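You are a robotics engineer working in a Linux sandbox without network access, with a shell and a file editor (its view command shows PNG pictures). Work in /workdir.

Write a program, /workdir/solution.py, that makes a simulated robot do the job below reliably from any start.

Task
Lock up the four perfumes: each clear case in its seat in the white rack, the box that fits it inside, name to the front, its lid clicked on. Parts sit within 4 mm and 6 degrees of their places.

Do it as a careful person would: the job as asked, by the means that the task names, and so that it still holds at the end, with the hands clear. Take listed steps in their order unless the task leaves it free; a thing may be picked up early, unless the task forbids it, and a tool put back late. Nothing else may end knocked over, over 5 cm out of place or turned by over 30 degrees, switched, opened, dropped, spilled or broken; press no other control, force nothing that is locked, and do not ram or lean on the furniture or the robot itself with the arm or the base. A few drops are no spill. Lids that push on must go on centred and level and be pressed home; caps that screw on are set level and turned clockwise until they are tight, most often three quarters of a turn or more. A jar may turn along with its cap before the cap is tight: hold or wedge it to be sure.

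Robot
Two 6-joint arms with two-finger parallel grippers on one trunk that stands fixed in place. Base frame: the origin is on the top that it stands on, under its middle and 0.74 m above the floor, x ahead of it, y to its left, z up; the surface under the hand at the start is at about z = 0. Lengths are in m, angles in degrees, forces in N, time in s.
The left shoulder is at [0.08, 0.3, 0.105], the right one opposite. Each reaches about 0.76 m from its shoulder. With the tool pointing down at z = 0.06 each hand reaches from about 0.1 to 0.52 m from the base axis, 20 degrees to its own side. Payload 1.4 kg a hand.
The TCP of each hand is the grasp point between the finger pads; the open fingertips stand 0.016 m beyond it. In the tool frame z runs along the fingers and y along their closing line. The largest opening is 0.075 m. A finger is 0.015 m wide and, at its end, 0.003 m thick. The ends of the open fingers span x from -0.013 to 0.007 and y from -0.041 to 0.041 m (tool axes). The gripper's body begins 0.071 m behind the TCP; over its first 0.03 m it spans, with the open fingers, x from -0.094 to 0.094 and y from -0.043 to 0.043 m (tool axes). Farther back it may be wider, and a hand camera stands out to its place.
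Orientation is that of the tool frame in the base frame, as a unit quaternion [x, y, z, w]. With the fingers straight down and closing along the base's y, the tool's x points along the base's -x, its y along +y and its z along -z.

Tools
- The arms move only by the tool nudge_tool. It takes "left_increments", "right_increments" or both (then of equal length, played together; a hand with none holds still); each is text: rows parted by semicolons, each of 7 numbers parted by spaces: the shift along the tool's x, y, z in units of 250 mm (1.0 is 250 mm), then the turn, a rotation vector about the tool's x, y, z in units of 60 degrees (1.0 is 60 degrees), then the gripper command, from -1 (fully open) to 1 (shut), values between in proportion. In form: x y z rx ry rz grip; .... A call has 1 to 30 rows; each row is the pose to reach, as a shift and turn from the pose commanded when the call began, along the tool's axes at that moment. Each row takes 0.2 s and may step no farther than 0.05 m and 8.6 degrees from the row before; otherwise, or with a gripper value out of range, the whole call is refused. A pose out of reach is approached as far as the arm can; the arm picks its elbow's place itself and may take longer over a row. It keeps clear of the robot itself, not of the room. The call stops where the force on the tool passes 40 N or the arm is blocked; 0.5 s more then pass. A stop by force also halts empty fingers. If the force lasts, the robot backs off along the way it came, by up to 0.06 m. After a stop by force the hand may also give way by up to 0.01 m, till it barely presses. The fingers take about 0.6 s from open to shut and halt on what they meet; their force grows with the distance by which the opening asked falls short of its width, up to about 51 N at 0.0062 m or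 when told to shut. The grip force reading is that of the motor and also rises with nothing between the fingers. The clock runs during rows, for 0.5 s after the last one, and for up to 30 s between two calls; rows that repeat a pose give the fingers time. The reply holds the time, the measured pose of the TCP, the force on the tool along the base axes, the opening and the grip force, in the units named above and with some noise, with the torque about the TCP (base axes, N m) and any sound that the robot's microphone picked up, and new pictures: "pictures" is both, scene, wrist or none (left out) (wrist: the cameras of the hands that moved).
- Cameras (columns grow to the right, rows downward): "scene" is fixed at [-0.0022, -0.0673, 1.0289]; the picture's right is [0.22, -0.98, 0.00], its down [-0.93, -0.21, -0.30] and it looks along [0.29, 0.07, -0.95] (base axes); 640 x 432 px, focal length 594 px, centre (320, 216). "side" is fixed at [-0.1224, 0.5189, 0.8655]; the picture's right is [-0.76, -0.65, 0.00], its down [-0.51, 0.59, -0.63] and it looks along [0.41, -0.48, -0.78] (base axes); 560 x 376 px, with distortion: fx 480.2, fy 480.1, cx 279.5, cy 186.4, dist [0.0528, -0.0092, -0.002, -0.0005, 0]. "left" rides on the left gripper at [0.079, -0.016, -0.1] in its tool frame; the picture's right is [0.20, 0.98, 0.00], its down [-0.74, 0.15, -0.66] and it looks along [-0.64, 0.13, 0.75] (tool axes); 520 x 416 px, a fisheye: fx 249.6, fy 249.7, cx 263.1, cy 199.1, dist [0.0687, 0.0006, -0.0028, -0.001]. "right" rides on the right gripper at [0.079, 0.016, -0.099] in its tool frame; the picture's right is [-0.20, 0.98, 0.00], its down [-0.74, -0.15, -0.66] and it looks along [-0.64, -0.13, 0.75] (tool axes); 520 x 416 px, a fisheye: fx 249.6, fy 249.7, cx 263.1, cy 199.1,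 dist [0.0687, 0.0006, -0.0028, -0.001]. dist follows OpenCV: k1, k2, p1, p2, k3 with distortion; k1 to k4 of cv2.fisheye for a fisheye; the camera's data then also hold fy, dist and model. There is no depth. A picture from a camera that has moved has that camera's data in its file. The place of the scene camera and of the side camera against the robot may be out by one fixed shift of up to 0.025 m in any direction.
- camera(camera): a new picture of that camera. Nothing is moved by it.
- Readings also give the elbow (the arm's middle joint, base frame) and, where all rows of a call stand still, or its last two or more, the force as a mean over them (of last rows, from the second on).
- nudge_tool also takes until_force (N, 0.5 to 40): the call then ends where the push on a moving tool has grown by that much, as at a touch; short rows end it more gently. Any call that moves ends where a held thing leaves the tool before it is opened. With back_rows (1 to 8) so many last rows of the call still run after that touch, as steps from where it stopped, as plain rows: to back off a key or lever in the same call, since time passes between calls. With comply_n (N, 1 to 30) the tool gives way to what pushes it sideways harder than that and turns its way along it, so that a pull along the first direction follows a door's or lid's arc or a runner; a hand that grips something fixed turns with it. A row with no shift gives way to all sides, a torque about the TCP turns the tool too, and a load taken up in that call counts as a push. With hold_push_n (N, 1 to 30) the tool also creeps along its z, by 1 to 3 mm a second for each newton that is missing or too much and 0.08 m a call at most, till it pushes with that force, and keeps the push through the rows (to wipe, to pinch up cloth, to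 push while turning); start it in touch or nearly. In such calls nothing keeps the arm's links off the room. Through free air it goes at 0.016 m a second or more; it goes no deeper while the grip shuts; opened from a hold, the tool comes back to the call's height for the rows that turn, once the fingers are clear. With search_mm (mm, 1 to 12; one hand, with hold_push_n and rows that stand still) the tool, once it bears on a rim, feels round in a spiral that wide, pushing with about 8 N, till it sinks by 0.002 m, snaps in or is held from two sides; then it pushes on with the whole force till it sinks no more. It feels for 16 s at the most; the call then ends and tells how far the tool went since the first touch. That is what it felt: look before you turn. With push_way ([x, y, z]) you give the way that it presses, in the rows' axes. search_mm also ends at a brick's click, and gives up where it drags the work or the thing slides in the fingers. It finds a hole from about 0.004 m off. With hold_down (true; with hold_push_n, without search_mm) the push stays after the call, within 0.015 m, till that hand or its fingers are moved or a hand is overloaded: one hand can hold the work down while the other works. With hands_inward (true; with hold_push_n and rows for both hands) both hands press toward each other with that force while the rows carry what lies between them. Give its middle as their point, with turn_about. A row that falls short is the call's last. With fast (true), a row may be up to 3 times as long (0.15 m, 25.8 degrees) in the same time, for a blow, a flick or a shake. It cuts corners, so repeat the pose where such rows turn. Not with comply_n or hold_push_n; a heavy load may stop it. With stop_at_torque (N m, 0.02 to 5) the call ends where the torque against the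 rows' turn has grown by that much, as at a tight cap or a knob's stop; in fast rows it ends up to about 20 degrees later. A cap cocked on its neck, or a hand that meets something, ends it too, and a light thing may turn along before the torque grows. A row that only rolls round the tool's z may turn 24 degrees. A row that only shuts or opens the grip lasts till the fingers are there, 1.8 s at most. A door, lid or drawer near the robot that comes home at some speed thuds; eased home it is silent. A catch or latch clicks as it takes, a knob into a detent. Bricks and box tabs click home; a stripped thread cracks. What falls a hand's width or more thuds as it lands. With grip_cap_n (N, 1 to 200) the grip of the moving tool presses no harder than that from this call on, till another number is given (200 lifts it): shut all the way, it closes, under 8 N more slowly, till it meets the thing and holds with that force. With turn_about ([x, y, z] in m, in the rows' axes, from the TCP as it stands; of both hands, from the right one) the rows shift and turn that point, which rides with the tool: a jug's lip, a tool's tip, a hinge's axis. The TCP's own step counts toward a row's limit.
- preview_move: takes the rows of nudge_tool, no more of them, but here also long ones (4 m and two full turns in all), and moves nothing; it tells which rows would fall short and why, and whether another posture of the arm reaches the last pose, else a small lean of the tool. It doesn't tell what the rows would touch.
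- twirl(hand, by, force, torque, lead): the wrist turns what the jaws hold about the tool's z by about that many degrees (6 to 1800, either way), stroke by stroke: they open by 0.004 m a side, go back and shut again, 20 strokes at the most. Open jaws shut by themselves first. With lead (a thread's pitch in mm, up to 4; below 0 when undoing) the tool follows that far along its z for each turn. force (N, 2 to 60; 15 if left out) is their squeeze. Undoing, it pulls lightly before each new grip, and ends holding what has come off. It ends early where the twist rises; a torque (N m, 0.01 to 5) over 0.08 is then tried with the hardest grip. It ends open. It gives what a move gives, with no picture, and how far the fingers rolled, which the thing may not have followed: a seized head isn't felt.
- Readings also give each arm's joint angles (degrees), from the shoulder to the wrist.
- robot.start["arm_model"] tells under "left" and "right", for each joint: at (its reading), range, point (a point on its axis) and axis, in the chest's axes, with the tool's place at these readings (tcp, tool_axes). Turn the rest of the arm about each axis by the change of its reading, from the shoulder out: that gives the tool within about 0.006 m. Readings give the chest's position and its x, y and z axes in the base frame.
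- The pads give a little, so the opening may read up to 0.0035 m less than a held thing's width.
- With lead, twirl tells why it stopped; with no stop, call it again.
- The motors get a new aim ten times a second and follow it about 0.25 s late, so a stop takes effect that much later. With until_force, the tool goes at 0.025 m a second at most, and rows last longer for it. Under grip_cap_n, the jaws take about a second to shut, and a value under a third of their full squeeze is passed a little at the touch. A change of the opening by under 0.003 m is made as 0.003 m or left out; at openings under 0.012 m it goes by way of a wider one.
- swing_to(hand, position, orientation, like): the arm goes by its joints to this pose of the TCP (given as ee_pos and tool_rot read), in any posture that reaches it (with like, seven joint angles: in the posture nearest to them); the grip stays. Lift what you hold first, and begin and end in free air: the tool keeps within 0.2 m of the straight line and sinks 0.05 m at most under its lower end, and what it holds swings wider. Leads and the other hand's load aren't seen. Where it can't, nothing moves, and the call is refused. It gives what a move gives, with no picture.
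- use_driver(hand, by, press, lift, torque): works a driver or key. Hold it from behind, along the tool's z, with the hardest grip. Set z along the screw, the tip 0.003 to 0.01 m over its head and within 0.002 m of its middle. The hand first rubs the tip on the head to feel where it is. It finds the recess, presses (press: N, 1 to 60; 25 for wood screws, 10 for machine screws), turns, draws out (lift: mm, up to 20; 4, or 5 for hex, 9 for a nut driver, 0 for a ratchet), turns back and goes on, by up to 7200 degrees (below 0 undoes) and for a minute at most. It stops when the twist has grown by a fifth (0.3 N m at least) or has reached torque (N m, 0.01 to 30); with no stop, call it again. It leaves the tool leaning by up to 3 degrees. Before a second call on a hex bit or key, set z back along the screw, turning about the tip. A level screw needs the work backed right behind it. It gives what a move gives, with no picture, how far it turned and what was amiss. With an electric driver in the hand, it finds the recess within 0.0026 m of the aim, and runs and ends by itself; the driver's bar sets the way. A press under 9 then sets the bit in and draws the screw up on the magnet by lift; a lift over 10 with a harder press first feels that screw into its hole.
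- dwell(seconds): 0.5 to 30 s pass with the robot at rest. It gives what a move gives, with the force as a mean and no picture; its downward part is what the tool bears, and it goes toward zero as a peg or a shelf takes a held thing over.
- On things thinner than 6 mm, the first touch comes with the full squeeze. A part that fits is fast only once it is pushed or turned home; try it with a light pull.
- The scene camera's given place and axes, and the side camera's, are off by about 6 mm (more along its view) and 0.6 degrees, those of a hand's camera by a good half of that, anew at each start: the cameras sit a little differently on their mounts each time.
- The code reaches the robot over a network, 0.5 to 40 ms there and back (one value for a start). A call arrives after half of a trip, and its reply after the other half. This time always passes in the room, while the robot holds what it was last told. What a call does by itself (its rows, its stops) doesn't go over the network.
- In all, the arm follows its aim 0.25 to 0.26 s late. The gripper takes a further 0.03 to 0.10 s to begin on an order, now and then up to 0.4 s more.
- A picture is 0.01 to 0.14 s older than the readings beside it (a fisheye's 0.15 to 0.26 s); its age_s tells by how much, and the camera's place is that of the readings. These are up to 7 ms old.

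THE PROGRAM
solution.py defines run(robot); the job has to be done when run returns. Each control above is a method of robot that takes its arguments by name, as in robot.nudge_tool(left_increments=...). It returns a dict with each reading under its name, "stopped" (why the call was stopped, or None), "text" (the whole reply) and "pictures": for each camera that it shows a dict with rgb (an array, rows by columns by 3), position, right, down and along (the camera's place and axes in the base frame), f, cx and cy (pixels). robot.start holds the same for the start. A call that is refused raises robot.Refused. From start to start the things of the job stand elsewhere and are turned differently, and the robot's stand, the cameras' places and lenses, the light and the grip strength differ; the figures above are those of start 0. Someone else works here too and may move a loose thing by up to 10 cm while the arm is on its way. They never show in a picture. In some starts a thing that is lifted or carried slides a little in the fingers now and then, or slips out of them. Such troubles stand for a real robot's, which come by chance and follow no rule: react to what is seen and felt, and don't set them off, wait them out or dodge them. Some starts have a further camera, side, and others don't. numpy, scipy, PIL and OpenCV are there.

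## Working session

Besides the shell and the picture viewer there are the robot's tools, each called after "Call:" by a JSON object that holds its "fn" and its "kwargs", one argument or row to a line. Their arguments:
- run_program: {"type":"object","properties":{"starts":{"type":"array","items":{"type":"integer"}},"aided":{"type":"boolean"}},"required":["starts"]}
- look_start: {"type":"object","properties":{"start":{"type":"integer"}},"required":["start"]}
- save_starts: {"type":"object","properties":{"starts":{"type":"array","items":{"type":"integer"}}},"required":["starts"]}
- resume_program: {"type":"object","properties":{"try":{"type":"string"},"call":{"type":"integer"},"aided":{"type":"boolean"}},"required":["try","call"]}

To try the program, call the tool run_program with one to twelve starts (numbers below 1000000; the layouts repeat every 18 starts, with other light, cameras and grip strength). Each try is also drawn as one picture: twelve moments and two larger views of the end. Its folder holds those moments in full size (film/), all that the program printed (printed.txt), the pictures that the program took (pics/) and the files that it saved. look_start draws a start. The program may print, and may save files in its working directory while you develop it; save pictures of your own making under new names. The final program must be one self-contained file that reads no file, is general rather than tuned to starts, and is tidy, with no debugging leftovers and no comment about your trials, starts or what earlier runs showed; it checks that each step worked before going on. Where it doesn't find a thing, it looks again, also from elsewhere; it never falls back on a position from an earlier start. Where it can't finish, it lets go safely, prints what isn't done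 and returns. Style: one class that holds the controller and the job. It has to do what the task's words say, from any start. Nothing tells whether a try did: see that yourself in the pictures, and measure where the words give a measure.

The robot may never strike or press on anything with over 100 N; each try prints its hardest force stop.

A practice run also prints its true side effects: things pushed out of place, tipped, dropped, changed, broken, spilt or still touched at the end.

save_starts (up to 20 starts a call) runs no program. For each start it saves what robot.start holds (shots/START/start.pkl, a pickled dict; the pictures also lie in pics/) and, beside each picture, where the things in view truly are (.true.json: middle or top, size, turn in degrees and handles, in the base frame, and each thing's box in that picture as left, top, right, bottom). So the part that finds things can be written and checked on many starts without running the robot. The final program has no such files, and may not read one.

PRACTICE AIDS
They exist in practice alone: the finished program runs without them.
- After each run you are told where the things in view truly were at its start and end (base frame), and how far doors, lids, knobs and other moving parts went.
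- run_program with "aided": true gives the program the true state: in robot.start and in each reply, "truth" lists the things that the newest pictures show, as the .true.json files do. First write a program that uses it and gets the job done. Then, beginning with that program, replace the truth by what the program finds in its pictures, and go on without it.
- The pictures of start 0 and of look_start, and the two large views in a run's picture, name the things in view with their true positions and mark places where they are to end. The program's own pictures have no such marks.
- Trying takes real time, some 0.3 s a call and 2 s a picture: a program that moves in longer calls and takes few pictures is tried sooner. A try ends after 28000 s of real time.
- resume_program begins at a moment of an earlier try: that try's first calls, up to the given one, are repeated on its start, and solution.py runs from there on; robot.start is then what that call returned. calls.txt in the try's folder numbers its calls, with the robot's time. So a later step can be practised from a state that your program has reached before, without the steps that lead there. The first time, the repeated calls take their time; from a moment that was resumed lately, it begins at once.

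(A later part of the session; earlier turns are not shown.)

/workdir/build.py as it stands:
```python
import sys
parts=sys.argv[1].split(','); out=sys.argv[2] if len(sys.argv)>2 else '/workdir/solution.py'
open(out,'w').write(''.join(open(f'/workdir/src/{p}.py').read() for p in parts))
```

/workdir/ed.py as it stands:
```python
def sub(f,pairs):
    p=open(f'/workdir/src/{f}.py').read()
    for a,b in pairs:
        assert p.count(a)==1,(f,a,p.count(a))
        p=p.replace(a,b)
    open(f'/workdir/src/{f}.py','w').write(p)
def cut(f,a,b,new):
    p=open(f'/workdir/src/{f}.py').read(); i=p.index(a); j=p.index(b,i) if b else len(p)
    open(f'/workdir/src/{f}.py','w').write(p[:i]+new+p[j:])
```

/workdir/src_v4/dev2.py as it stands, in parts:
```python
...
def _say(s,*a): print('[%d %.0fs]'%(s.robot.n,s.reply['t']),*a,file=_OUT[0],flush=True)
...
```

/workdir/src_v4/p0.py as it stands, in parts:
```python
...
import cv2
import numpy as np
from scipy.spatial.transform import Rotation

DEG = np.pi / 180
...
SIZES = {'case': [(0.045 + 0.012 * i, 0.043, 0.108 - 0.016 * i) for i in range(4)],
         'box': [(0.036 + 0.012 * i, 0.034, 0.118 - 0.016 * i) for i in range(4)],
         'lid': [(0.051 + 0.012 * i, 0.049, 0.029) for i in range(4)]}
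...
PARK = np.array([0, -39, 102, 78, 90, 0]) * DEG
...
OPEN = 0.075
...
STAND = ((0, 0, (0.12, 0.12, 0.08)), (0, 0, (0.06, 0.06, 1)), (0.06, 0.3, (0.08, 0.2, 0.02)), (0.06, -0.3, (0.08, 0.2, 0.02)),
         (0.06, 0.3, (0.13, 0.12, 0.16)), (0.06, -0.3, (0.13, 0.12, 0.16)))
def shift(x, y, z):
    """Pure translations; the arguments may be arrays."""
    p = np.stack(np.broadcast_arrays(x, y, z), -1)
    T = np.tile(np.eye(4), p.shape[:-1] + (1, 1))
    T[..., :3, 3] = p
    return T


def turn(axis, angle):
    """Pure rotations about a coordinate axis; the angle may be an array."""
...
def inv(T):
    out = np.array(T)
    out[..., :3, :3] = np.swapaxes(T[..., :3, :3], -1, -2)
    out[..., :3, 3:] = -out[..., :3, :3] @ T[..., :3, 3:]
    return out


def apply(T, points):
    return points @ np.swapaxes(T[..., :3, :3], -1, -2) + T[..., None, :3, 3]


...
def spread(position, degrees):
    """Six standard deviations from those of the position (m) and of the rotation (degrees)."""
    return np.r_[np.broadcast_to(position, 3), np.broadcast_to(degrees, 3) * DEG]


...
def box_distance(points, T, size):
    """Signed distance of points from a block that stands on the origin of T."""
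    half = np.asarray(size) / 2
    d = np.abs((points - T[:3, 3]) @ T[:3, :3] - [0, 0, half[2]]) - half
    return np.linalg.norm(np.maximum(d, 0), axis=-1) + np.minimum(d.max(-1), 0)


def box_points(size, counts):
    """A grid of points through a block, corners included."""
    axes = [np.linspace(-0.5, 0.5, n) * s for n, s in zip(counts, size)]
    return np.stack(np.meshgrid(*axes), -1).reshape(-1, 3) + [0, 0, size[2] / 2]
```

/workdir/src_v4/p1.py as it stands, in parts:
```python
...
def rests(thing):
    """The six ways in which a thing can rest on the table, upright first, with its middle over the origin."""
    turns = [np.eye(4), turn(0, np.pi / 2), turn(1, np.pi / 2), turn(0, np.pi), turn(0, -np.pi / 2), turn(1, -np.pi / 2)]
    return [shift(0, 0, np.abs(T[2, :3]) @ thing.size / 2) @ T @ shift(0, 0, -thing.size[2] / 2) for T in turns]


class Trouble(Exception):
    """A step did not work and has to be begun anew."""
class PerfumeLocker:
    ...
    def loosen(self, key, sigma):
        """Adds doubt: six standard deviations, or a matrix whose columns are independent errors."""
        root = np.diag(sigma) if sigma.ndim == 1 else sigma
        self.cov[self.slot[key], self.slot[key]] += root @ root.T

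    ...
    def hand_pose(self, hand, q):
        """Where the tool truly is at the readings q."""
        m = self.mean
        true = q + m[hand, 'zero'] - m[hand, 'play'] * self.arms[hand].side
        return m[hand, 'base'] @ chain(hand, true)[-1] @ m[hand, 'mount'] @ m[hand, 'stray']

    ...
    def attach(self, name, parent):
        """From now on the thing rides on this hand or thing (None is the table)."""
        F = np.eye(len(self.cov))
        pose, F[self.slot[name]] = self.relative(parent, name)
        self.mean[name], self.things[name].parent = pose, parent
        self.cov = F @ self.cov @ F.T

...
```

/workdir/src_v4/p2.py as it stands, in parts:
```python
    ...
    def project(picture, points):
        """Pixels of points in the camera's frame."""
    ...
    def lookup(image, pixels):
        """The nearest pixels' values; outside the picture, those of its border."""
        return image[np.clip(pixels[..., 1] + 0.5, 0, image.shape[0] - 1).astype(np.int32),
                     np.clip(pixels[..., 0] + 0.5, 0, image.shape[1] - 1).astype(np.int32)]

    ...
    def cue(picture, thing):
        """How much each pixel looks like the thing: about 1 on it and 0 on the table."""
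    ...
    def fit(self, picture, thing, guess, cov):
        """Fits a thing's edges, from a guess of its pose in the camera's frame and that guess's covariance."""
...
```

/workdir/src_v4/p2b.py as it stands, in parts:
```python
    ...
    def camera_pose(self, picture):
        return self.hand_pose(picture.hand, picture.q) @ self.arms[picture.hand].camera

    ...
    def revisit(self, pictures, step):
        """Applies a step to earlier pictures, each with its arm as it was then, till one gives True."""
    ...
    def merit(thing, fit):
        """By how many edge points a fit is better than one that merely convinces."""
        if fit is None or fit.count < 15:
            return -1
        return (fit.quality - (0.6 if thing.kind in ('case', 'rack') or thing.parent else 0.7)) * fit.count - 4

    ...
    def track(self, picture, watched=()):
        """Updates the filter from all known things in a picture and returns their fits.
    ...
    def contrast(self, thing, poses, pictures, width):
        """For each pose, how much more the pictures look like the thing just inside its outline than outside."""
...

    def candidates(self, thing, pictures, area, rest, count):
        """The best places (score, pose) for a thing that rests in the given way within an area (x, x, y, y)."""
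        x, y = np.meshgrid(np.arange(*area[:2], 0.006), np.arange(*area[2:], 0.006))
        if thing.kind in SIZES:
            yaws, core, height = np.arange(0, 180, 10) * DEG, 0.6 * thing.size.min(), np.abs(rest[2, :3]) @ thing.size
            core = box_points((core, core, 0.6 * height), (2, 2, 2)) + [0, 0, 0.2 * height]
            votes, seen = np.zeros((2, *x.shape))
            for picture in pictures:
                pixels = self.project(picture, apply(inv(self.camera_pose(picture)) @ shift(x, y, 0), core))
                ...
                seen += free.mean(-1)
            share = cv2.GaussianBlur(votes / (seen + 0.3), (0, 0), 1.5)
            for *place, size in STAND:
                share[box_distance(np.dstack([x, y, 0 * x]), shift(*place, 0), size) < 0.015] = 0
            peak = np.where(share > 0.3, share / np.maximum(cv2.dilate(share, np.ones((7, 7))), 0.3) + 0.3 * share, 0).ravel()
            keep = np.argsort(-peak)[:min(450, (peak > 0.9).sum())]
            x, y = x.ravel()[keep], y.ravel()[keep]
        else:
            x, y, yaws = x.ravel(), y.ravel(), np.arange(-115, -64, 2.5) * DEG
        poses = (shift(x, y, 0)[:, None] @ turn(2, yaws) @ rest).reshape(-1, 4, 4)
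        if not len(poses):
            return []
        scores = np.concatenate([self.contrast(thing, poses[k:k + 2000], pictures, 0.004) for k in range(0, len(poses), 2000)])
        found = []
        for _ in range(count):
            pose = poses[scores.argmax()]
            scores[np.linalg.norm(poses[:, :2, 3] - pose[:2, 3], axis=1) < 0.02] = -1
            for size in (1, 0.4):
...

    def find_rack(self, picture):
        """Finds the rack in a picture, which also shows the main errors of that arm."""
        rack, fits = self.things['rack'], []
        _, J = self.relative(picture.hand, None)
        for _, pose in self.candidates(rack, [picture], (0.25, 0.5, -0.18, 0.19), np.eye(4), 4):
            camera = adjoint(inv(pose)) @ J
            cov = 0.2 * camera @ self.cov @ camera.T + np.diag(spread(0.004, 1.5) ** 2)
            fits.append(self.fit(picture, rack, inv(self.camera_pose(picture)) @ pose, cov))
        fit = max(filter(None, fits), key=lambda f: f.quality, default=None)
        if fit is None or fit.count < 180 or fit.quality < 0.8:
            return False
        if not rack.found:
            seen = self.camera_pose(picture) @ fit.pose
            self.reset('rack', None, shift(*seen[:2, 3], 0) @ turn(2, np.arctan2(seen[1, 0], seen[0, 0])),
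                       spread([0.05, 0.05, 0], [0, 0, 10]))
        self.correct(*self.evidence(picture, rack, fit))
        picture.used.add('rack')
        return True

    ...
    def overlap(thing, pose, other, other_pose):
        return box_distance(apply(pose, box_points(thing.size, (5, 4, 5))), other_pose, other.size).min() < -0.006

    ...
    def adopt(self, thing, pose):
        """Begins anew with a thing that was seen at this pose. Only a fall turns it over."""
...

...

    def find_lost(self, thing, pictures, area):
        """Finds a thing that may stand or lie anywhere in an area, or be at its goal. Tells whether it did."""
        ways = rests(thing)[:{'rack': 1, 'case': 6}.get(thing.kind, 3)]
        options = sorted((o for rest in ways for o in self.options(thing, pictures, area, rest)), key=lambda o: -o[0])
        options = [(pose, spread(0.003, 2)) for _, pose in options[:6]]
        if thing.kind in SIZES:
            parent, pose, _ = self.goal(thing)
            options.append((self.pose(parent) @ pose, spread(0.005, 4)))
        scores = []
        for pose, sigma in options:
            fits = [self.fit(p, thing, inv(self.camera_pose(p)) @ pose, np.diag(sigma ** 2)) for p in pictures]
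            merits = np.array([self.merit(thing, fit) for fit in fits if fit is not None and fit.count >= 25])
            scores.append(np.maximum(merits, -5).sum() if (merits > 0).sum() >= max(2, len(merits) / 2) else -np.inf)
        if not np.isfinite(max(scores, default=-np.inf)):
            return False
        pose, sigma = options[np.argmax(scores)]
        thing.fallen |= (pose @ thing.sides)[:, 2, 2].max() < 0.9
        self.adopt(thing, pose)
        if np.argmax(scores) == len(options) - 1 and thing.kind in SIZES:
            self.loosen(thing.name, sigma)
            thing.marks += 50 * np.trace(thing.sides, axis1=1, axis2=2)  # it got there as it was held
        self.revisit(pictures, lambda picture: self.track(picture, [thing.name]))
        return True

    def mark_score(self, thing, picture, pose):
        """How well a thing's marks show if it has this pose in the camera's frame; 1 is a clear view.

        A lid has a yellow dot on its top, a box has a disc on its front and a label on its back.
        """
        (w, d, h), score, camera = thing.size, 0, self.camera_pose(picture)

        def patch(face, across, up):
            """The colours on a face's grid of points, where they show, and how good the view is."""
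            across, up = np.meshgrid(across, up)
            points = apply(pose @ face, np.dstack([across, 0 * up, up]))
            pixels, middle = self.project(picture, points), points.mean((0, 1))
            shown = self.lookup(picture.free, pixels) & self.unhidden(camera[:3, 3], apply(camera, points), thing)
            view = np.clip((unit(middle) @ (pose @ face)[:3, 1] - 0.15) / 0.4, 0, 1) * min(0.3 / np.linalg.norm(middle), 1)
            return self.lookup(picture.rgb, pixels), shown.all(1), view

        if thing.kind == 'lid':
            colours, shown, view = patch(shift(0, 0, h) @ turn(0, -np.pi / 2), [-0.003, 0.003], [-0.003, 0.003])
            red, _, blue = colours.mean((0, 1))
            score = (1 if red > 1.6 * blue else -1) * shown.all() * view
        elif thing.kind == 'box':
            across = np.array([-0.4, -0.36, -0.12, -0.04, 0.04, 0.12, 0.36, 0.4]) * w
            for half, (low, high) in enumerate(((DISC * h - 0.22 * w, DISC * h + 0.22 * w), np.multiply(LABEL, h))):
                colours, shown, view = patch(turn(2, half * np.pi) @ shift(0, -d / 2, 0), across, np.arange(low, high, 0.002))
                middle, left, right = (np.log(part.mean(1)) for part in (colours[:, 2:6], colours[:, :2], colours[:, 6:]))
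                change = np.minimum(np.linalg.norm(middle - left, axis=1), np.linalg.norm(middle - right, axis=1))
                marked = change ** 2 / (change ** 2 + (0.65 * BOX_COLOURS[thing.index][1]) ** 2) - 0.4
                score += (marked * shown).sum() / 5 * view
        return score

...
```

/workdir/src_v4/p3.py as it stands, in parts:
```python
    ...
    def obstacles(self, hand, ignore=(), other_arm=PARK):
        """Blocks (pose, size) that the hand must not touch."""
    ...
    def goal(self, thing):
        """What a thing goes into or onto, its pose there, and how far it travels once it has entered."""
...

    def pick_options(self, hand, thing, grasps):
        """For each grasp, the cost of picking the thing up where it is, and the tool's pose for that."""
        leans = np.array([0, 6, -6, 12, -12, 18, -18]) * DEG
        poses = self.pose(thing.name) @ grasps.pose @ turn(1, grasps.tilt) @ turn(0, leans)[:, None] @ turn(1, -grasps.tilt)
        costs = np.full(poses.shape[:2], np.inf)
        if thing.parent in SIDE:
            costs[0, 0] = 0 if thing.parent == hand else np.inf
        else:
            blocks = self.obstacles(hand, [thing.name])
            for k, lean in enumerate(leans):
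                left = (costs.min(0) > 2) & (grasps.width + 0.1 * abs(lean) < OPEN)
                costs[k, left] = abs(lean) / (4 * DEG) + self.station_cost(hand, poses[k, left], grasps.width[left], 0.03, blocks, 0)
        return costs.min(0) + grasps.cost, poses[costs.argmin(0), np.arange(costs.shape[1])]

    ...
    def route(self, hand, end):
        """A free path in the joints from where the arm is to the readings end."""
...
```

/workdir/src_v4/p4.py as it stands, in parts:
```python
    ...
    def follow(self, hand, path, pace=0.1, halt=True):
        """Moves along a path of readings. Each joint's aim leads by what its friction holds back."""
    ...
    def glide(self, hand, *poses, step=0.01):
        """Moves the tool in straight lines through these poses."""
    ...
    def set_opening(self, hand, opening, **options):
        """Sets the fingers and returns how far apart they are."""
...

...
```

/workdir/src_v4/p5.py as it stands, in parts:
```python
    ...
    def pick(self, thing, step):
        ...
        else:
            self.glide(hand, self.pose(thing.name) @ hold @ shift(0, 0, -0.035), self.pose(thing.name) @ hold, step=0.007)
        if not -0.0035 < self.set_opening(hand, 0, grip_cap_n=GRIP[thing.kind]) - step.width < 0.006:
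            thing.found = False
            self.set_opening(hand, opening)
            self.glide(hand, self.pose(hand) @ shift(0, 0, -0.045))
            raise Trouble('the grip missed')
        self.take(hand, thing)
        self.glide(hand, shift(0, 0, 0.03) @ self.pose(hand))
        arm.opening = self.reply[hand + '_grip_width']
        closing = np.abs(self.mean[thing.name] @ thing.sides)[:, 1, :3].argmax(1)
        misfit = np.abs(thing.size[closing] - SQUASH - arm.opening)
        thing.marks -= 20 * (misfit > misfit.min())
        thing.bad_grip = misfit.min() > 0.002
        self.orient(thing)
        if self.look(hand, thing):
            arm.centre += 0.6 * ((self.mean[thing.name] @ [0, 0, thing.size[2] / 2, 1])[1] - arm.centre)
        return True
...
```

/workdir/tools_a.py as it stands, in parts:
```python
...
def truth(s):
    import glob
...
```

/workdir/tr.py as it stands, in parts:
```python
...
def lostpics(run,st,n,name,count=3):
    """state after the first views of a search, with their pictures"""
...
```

View /workdir/v/m0.png

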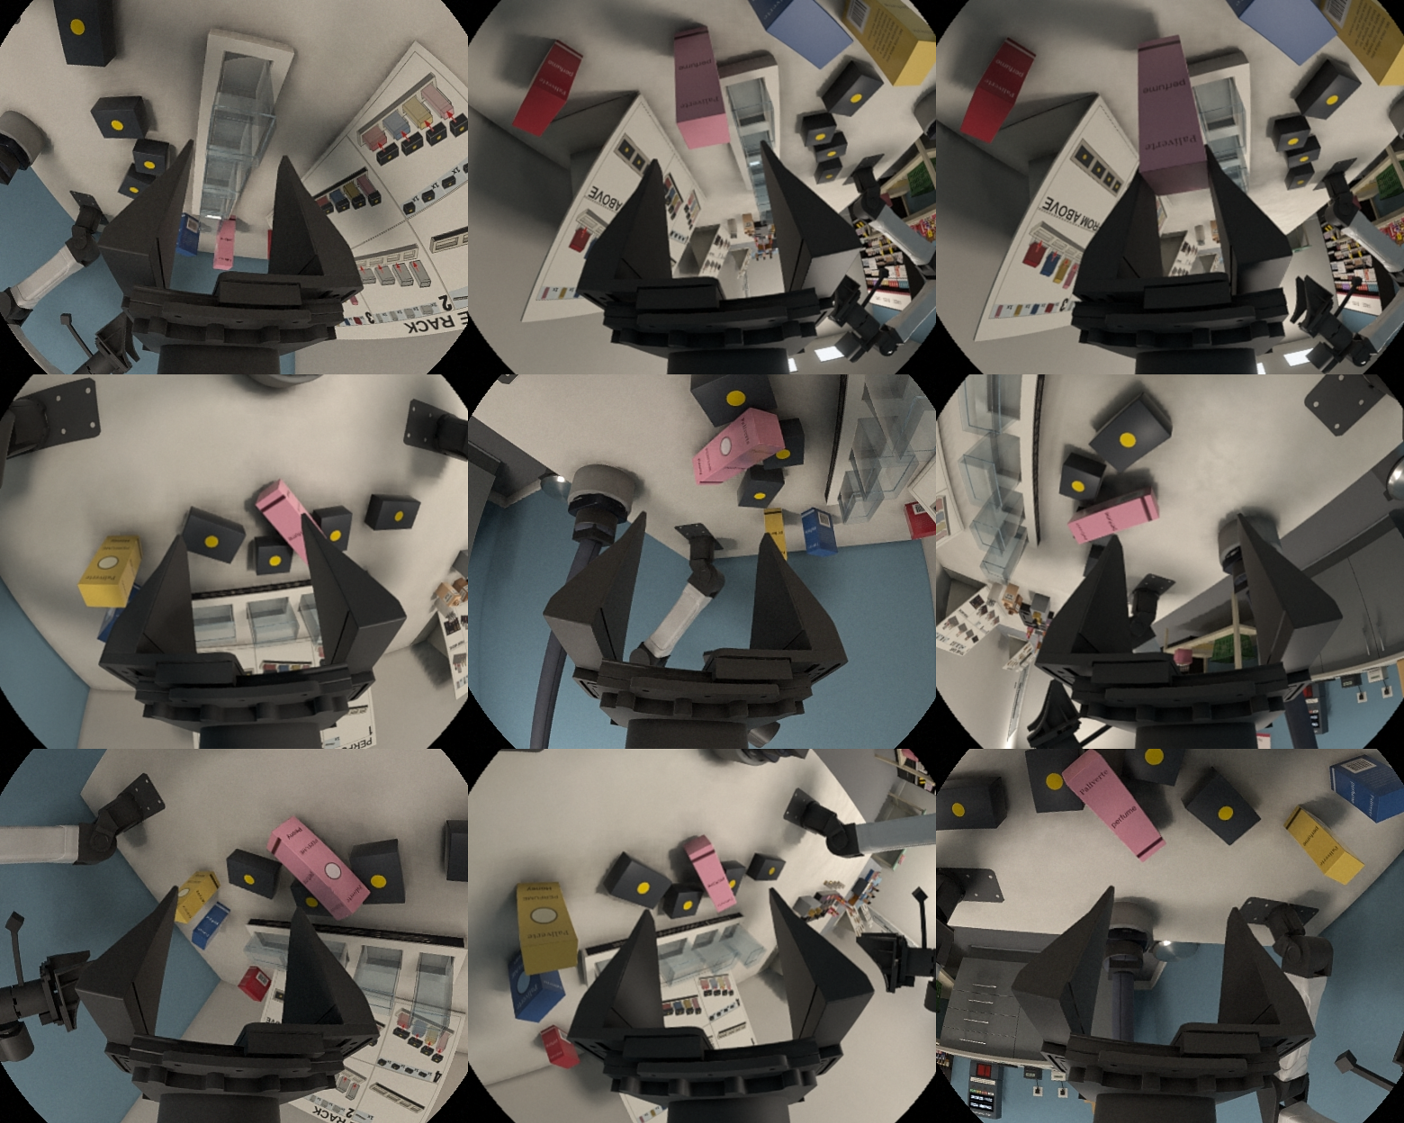

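```bash
cd /workdir; cat ed.py; cat tr.py; cat > e50.py <<'EOF'
from ed import *
sub('p0',[("import numpy as np\nfrom scipy.spatial","import numpy as np\nfrom scipy.ndimage import gaussian_filter\nfrom scipy.spatial")])
cut('p2b',"    def candidates(","        else:\n            x, y, yaws",'''    def likeness(self, thing, pictures, groups):
        """For each group of points, the share of the pictures in which it looks like the thing."""
        votes, seen = np.zeros((2, *groups.shape[:-2]))
        for picture in pictures:
            pixels = self.project(picture, apply(inv(self.camera_pose(picture)), groups))
            free = self.lookup(picture.free, pixels)
            votes += (free * np.clip(self.lookup(cv2.blur(self.cue(picture, thing), (3, 3)), pixels) / 0.4, 0, 1)).mean(-1)
            seen += free.mean(-1)
        for x, y, size in STAND:
            votes[box_distance(groups.mean(-2), shift(x, y, 0), size) < 0.015] = 0
        return votes / (seen + 0.3)

    def candidates(self, thing, pictures, area, rest, count):
        """The best places (score, pose) for a thing that rests in the given way within an area (x, x, y, y)."""
        x, y = np.meshgrid(np.arange(*area[:2], 0.006), np.arange(*area[2:], 0.006))
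        if thing.kind in SIZES:
            yaws, core, height = np.arange(0, 180, 10) * DEG, 0.6 * thing.size.min(), np.abs(rest[2, :3]) @ thing.size
            core = apply(shift(x, y, 0.2 * height), box_points((core, core, 0.6 * height), (2, 2, 2)))
            share = gaussian_filter(self.likeness(thing, pictures, core), 1.5)
            peak = np.where(share > 0.3, share / np.maximum(cv2.dilate(share, np.ones((7, 7))), 0.3) + 0.3 * share, 0).ravel()
            keep = np.argsort(-peak)[:min(450, (peak > 0.9).sum())]
            x, y = x.ravel()[keep], y.ravel()[keep]
''')
sub('p2b',[("    def find_rack(",'''    def tumbled(self, thing, pictures, area):
        """The best poses for a thing that may have come to rest on or against other things."""
        grid = np.stack(np.meshgrid(np.arange(*area[:2], 0.007), np.arange(*area[2:], 0.007), np.arange(0.008, 0.17, 0.007)), -1)
        share, found = self.likeness(thing, pictures, grid[..., None, :]), []
        for other in self.things.values():
            if other.found and other.kind in ('box', 'lid', thing.kind):
                share[box_distance(grid, self.pose(other.name), other.size) < 0.003] = 0
        share, centring = gaussian_filter(share ** 2, 1.5, mode='constant'), shift(0, 0, -thing.size[2] / 2)
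        for _ in range(3):
            middle = grid.reshape(-1, 3)[share.argmax()]
            share[np.linalg.norm(grid - middle, axis=-1) < 0.04] = 0
            yaw, slope, roll = self.random.random((3, 4000))
            poses = shift(*middle) @ turn(2, 2 * np.pi * yaw) @ turn(0, np.arccos(2 * slope - 1)) @ turn(2, np.pi * roll)
            for size in 0.72 ** np.arange(8):
                step = self.random.normal(0, size * spread(0.008, 15), (len(poses), 6)).T
                poses = poses @ shift(*step[:3]) @ turn(0, step[3]) @ turn(1, step[4]) @ turn(2, step[5])
                sunk = np.abs(poses[:, 2, :3]) @ thing.size / 2 - poses[:, 2, 3]
                scores = self.contrast(thing, poses @ centring, pictures, 0.002 + 0.004 * size) - 20 * np.clip(sunk, 0, None)
                poses = np.repeat(poses[np.argsort(-scores)[:int(5 + 60 * size)]], 20, 0)
            found.append(poses[0] @ centring)
        alike = [t for t in self.things.values() if t.found and t.kind == thing.kind]
        return [pose for pose in found if not any(self.overlap(thing, pose, t, self.pose(t.name)) for t in alike)]

    def find_rack(''')])
cut('p2b',"    def find_lost(","    def mark_score(",'''    def find_lost(self, thing, pictures, area):
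        """Finds a thing that may stand, lie or lean anywhere in an area, or be at its goal. Tells whether it did."""
        ways = rests(thing)[:{'rack': 1, 'case': 6}.get(thing.kind, 3)]
        options = sorted((o for rest in ways for o in self.options(thing, pictures, area, rest)), key=lambda o: -o[0])
        options = [(pose, spread(0.003, 2), 'flat') for _, pose in options[:6]]
        if thing.kind in SIZES:
            parent, pose, _ = self.goal(thing)
            options.append((self.pose(parent) @ pose, spread(0.005, 4), 'home'))
            options += [(pose, spread(0.004, 4), 'askew') for pose in self.tumbled(thing, pictures, area)]
        scores = []
        for pose, sigma, way in options:
            fits = [self.fit(p, thing, inv(self.camera_pose(p)) @ pose, np.diag(sigma ** 2)) for p in pictures]
            merits = np.array([self.merit(thing, fit) for fit in fits if fit is not None and fit.count >= 25])
            convincing = (merits > 0).sum() >= max(2, len(merits) / 2)
            scores.append((np.maximum(merits, -5) - 4 * (way == 'askew')).sum() if convincing else -np.inf)
        if not np.isfinite(max(scores, default=-np.inf)):
            return False
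        pose, sigma, way = options[np.argmax(scores)]
        thing.fallen |= way == 'askew' or (pose @ thing.sides)[:, 2, 2].max() < 0.9
        self.adopt(thing, pose)
        self.loosen(thing.name, sigma * (thing.fallen or way == 'home'))
        if way == 'home':
            thing.marks += 50 * np.trace(thing.sides, axis1=1, axis2=2)  # it got there as it was held
        self.revisit(pictures, lambda picture: self.track(picture, [thing.name]))
        return True

''')
sub('p3',[("    def pick_options(",'''    def rise(self, thing):
        """How far a thing has to be lifted to be well clear of the table and of whatever it stands in."""
        points, rises = apply(self.pose(thing.name), box_points(thing.size, (4, 3, 9))), np.arange(0.02, 0.12, 0.005)
        hollow = [t for t in self.things.values() if t.found and t.kind == 'case' and t is not thing]
        inside = [any(box_distance(points + [0, 0, rise], self.pose(t.name), t.size).min() < -0.003 for t in hollow) for rise in rises]
        return rises[np.argmin(inside)] + 0.01

    def pick_options('''),
("            blocks = self.obstacles(hand, [thing.name])\n            for k, lean","            blocks, rise = self.obstacles(hand, [thing.name]), self.rise(thing)\n            for k, lean"),
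("grasps.width[left], 0.03, blocks, 0)","grasps.width[left], rise, blocks, 0)")])
sub('p5',[("self.glide(hand, shift(0, 0, 0.03) @ self.pose(hand))\n        arm.opening","self.glide(hand, shift(0, 0, self.rise(thing)) @ self.pose(hand))\n        arm.opening")])
EOF
python3 e50.py
cat > src/dev3.py <<'EOF'

# dev only: at starts >= 1000 the gripper is opened on the way now and then, to practise the recovery
_START=int(_os.getcwd().split('start')[-1]) if 'start' in _os.getcwd() else 0
_RNG=np.random.default_rng(_START); _DROPS=[]
_travel0=PerfumeLocker.travel
def _travel(s,hand,end):
    arm=s.arms[hand]; n=arm.held
    if _START>=1000 and s.robot.start.get('t',1)==0 and n and n not in _DROPS and np.abs(end-PARK).max()>.01 and np.linalg.norm((s.hand_pose(hand,end)-s.pose(hand))[:2,3])>.05:
        t=s.things[n]; chance=[(.6,.3,.3),(0,.7,.4),(0,.15,.8)][_START%3][list(SIZES).index(t.kind)]
        _DROPS.append(n)
        if _RNG.random()<chance:
            path=s.route(hand,end); d=np.r_[0,np.cumsum(np.abs(np.diff(path,axis=0)).max(1))]; u=_RNG.uniform(.25,1)*d[-1]
            q=np.array([np.interp(u,d,path[:,j]) for j in range(6)])
            s.follow(hand,[*path[1:][d[1:]<u],q])
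            _say(s,'DROP',n,'foot',s.pose(n)[:3,3]*1000,'u%.2f'%(u/d[-1]))
            arm.held=None; w=arm.opening; s.set_opening(hand,min(w+.006,OPEN)); s.set_opening(hand,min(w+.02,OPEN))
            s.reply=s.robot.dwell(seconds=1)
            s.attach(n,None); t.found,t.fallen=False,True
            raise Trouble('it slipped out of the fingers (on purpose)')
    return _travel0(s,hand,end)
PerfumeLocker.travel=_travel
EOF
python3 build.py rec,p0,p1,p2,p2b,p3,p4,p5,dev,dev2,dev3; grep -l "slipped" runs/020_*/printed.txt; grep -h "SEARCH\|FOUND" runs/020_start105/dbg.txt runs/020_start109/dbg.txt
```

```text
def sub(f,pairs):
    p=open(f'/workdir/src/{f}.py').read()
    for a,b in pairs:
        assert p.count(a)==1,(f,a,p.count(a))
        p=p.replace(a,b)
    open(f'/workdir/src/{f}.py','w').write(p)
def cut(f,a,b,new):
    p=open(f'/workdir/src/{f}.py').read(); i=p.index(a); j=p.index(b,i) if b else len(p)
    open(f'/workdir/src/{f}.py','w').write(p[:i]+new+p[j:])
# replay from a checkpoint with the logged replies: R=replay(run,st,ck) -> P whose robot plays the log
from ts import *
class Tape:
    Refused=KeyError
    def __init__(s,L,i): s.L,s.i,s.start=L,i,load(0)
    def __getattr__(s,name):
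        def call(**kw):
            s.i+=1; n,k,r=s.L[s.i]
            if n!=name or n=='camera' and k!=kw or n=='nudge_tool' and set(k)!=set(kw): raise EOFError((s.i,n,name))
            return r
        return call
def replay(run,st,n):
    pics,d,T=pickle.load(open(f'/workdir/runs/{run:03d}_start{st}/ck_{n}.pkl','rb'))
    P=PerfumeLocker(Tape(plog(run,st),n))
    for k,t in d['things'].items():
        t.outline=P.things[k].outline
        if not hasattr(t,'quarter'): t.quarter=P.things[k].quarter if len(t.sides)==len(P.things[k].sides) else None
    P.__dict__.update(d); return P
def lostpics(run,st,n,name,count=3):
    """state after the first views of a search, with their pictures"""
    P=replay(run,st,n); L=P.robot.L; pics=[]; i=n
    while len(pics)<count:
        i+=1; nm,k,r=L[i]
        if nm=='camera': P.robot.i=i-1; pics.append(P.picture(k['camera'])); P.track(pics[-1]); pics[-1].truth=tmap(r.get('truth',[]))
        elif 'text' in r:
            P.reply=r
            for h in SIDE: P.arm_moved(h,[P.readings(h)])
    return P,pics
if __name__=='__main__':
    run,st,n=map(int,sys.argv[1:4]); name=sys.argv[4].replace('_',' '); P,pics=lostpics(run,st,n,name); t=P.things[name]
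    x,y=np.clip(P.pose(name)[:2,3],(.15,-.45),(.55,.45)); r=.15; t0=time.time()
    ok=P.find_lost(t,pics,(max(x-r,.03),min(x+r,.7),max(y-r,-.62),min(y+r,.62))); print(ok,'%.1fs'%(time.time()-t0),(P.pose(name)@[0,0,t.size[2]/2,1])[:3]*1000,P.pose(name)[2,2],np.arctan2(*P.pose(name)[1::-1,0])/DEG,[(p.truth[name]['centre'],p.truth[name]['yaw']) for p in pics if name in p.truth][:1])
    ims=[]
    for p in pics:
        P.recall(p.hand,p); f=P.measure(p,t,P.slack(t)); R=60; sc=4
        c=P.project(p,(inv(P.camera_pose(p))@P.pose(name)@[0,0,t.size[2]*.5,1])[:3]); raw=canvas(p,sc,False); im=canvas(p,sc,True)
        if f: drawfit(im,f,sc)
        x=int(np.clip(c[0]-R,0,520-2*R))*sc; y=int(np.clip(c[1]-R,0,416-2*R))*sc
        ims+=[i[y:y+2*R*sc,x:x+2*R*sc] for i in (raw,im)]
    mosaic('m0',ims[::2]+ims[1::2],3)
runs/020_start105/printed.txt
runs/020_start109/printed.txt
runs/020_start112/printed.txt
[33 100s] SEARCH squat case [343.6 296.8   0. ]
[42 125s]  FOUND squat case [288.1 229.2  30. ] up1.0 done False TRUE [0.28, 0.232, 0.03] 0
[51 150s] SEARCH squat case [372.  104.1  88. ]
[62 176s]  FOUND squat case [331.1  88.2  30. ] up1.0 done False TRUE [0.322, 0.093, 0.03] 0
[239 564s] SEARCH squat box [ 471.5 -341.1   80.7]
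[251 594s]  FOUND squat box [ 481.2 -388.7   36. ] up1.0 done False TRUE [0.473, -0.389, 0.035] 0
```

```bash
cd /workdir; export OMP_NUM_THREADS=1 OPENBLAS_NUM_THREADS=1; head -12 tv.py; cat > tu.py <<'EOF'
# tumbled search on logged searches: tu.py 'runs/023_*' [count]
from tr import *
import glob,re
def searches(pat):
    for d in sorted(glob.glob(pat)):
        run,st=int(d[5:8]),int(d.split('start')[1])
        for m in re.finditer(r'\[(\d+) \d+s\] SEARCH (\w+ \w+)',open(d+'/dbg.txt').read()): yield run,st,int(m[1]),m[2]
def describe(t,T):
    return '%s t%.0f'%((T@[0,0,t.size[2]/2,1])[:3]*1000,np.arccos(np.clip(T[2,2],-1,1))/DEG)
if __name__=='__main__':
  for run,st,n,name in searches(sys.argv[1]):
    P,pics=lostpics(run,st,n,name); t=P.things[name]; x,y=np.clip(P.pose(name)[:2,3],(.15,-.45),(.55,.45)); r=.15
    area=(max(x-r,.03),min(x+r,.7),max(y-r,-.62),min(y+r,.62)); tr=([p.truth[name] for p in pics if name in p.truth] or [None])[0]
    t0=time.time(); C=P.tumbled(t,pics,area); t1=time.time()
    print(run,st,n,name,'TRUE',tr and (np.array(tr['centre'])*1000,tr['tilt']),'%.1fs'%(t1-t0))
    for T in C:
        fits=[P.fit(p,t,inv(P.camera_pose(p))@T,np.diag(spread(.004,4)**2)) for p in pics]
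        print('    ',describe(t,T),['%d/%d'%(f.quality*100,f.count) if f else None for f in fits])
EOF
python3 tu.py 'runs/020_*'
```

```text
from tp import *
class Replay:
    def __init__(s,L):
        s.start=L[0][2]; s.L=L; s.i=0
    def camera(s,camera): return s.L[s.i][2]
def survey(run,st):
    L=rlog(run,st); R=Replay(L); P=PerfumeLocker(R); pics=[]; TR=tmap(L[0][2].get('truth',[]))
    for i,(n,k,r) in enumerate(L):
        R.i=i
        if 'refused' in r or len(pics)>=16: continue
        if n=='nudge_tool':
            P.reply=r
20 103 71 tall case TRUE (array([358., 290.,  54.]), 0) 1.2s
     [354.6 307.3  73.9] t179 ['49/138', '59/148', '52/82']
     [356.8 305.4  55.8] t0 ['94/159', '83/148', '88/101']
20 105 33 squat case TRUE (array([280., 232.,  30.]), 0) 1.1s
     [286.3 232.   40. ] t14 ['64/150', '65/91', '42/200']
     [288.1 228.2  32.6] t4 ['88/150', '88/93', '67/160']
20 105 51 squat case TRUE (array([322.,  93.,  30.]), 0) 1.1s
     [332.   87.6  31.3] t3 ['70/160', '85/160', '80/146']
     [321.2  86.2  44.5] t119 ['43/148', '33/177', '53/100']
     [322.1  87.4  43.5] t119 ['44/153', '32/178', '54/100']
20 106 247 tall lid TRUE (array([ 187., -162.,   15.]), 0) 1.2s
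     [ 127.7 -128.   117.3] t88 [None, '52/67', '22/36']
     [ 189.6 -158.6   17. ] t3 ['95/83', '100/96', '100/96']
     [381.8 -81.8  51.2] t50 ['68/25', '46/56', '56/75']
20 109 239 squat box TRUE (array([ 473., -389.,   35.]), 0) 1.1s
     [ 480.2 -388.1   36. ] t179 ['93/116', '100/116', '87/116']
     [ 478.9 -387.5   37.6] t92 ['93/116', '86/116', '82/116']
     [ 478.5 -388.2   37. ] t91 ['93/116', '88/116', '86/116']
20 112 235 squat box TRUE (array([ 525., -345.,   35.]), 0) 1.2s
     [ 527.4 -364.2   36.6] t90 ['98/116', '86/116', '99/105']
     [ 526.1 -363.9   37.5] t92 ['98/116', '86/116', '95/109']
     [ 526.1 -364.1   38.6] t90 ['98/116', '86/116', '98/113']
20 112 333 slim lid TRUE (array([269.,  -5.,  15.]), 0) 1.4s
     [ 368.5 -114.2   67. ] t93 ['47/57', None, '2/35']
     [279.7 -19.9  15.1] t1 ['88/80', '100/89', '94/96']
     [278.9 -19.5  15.7] t1 ['90/80', '100/89', '94/96']
```

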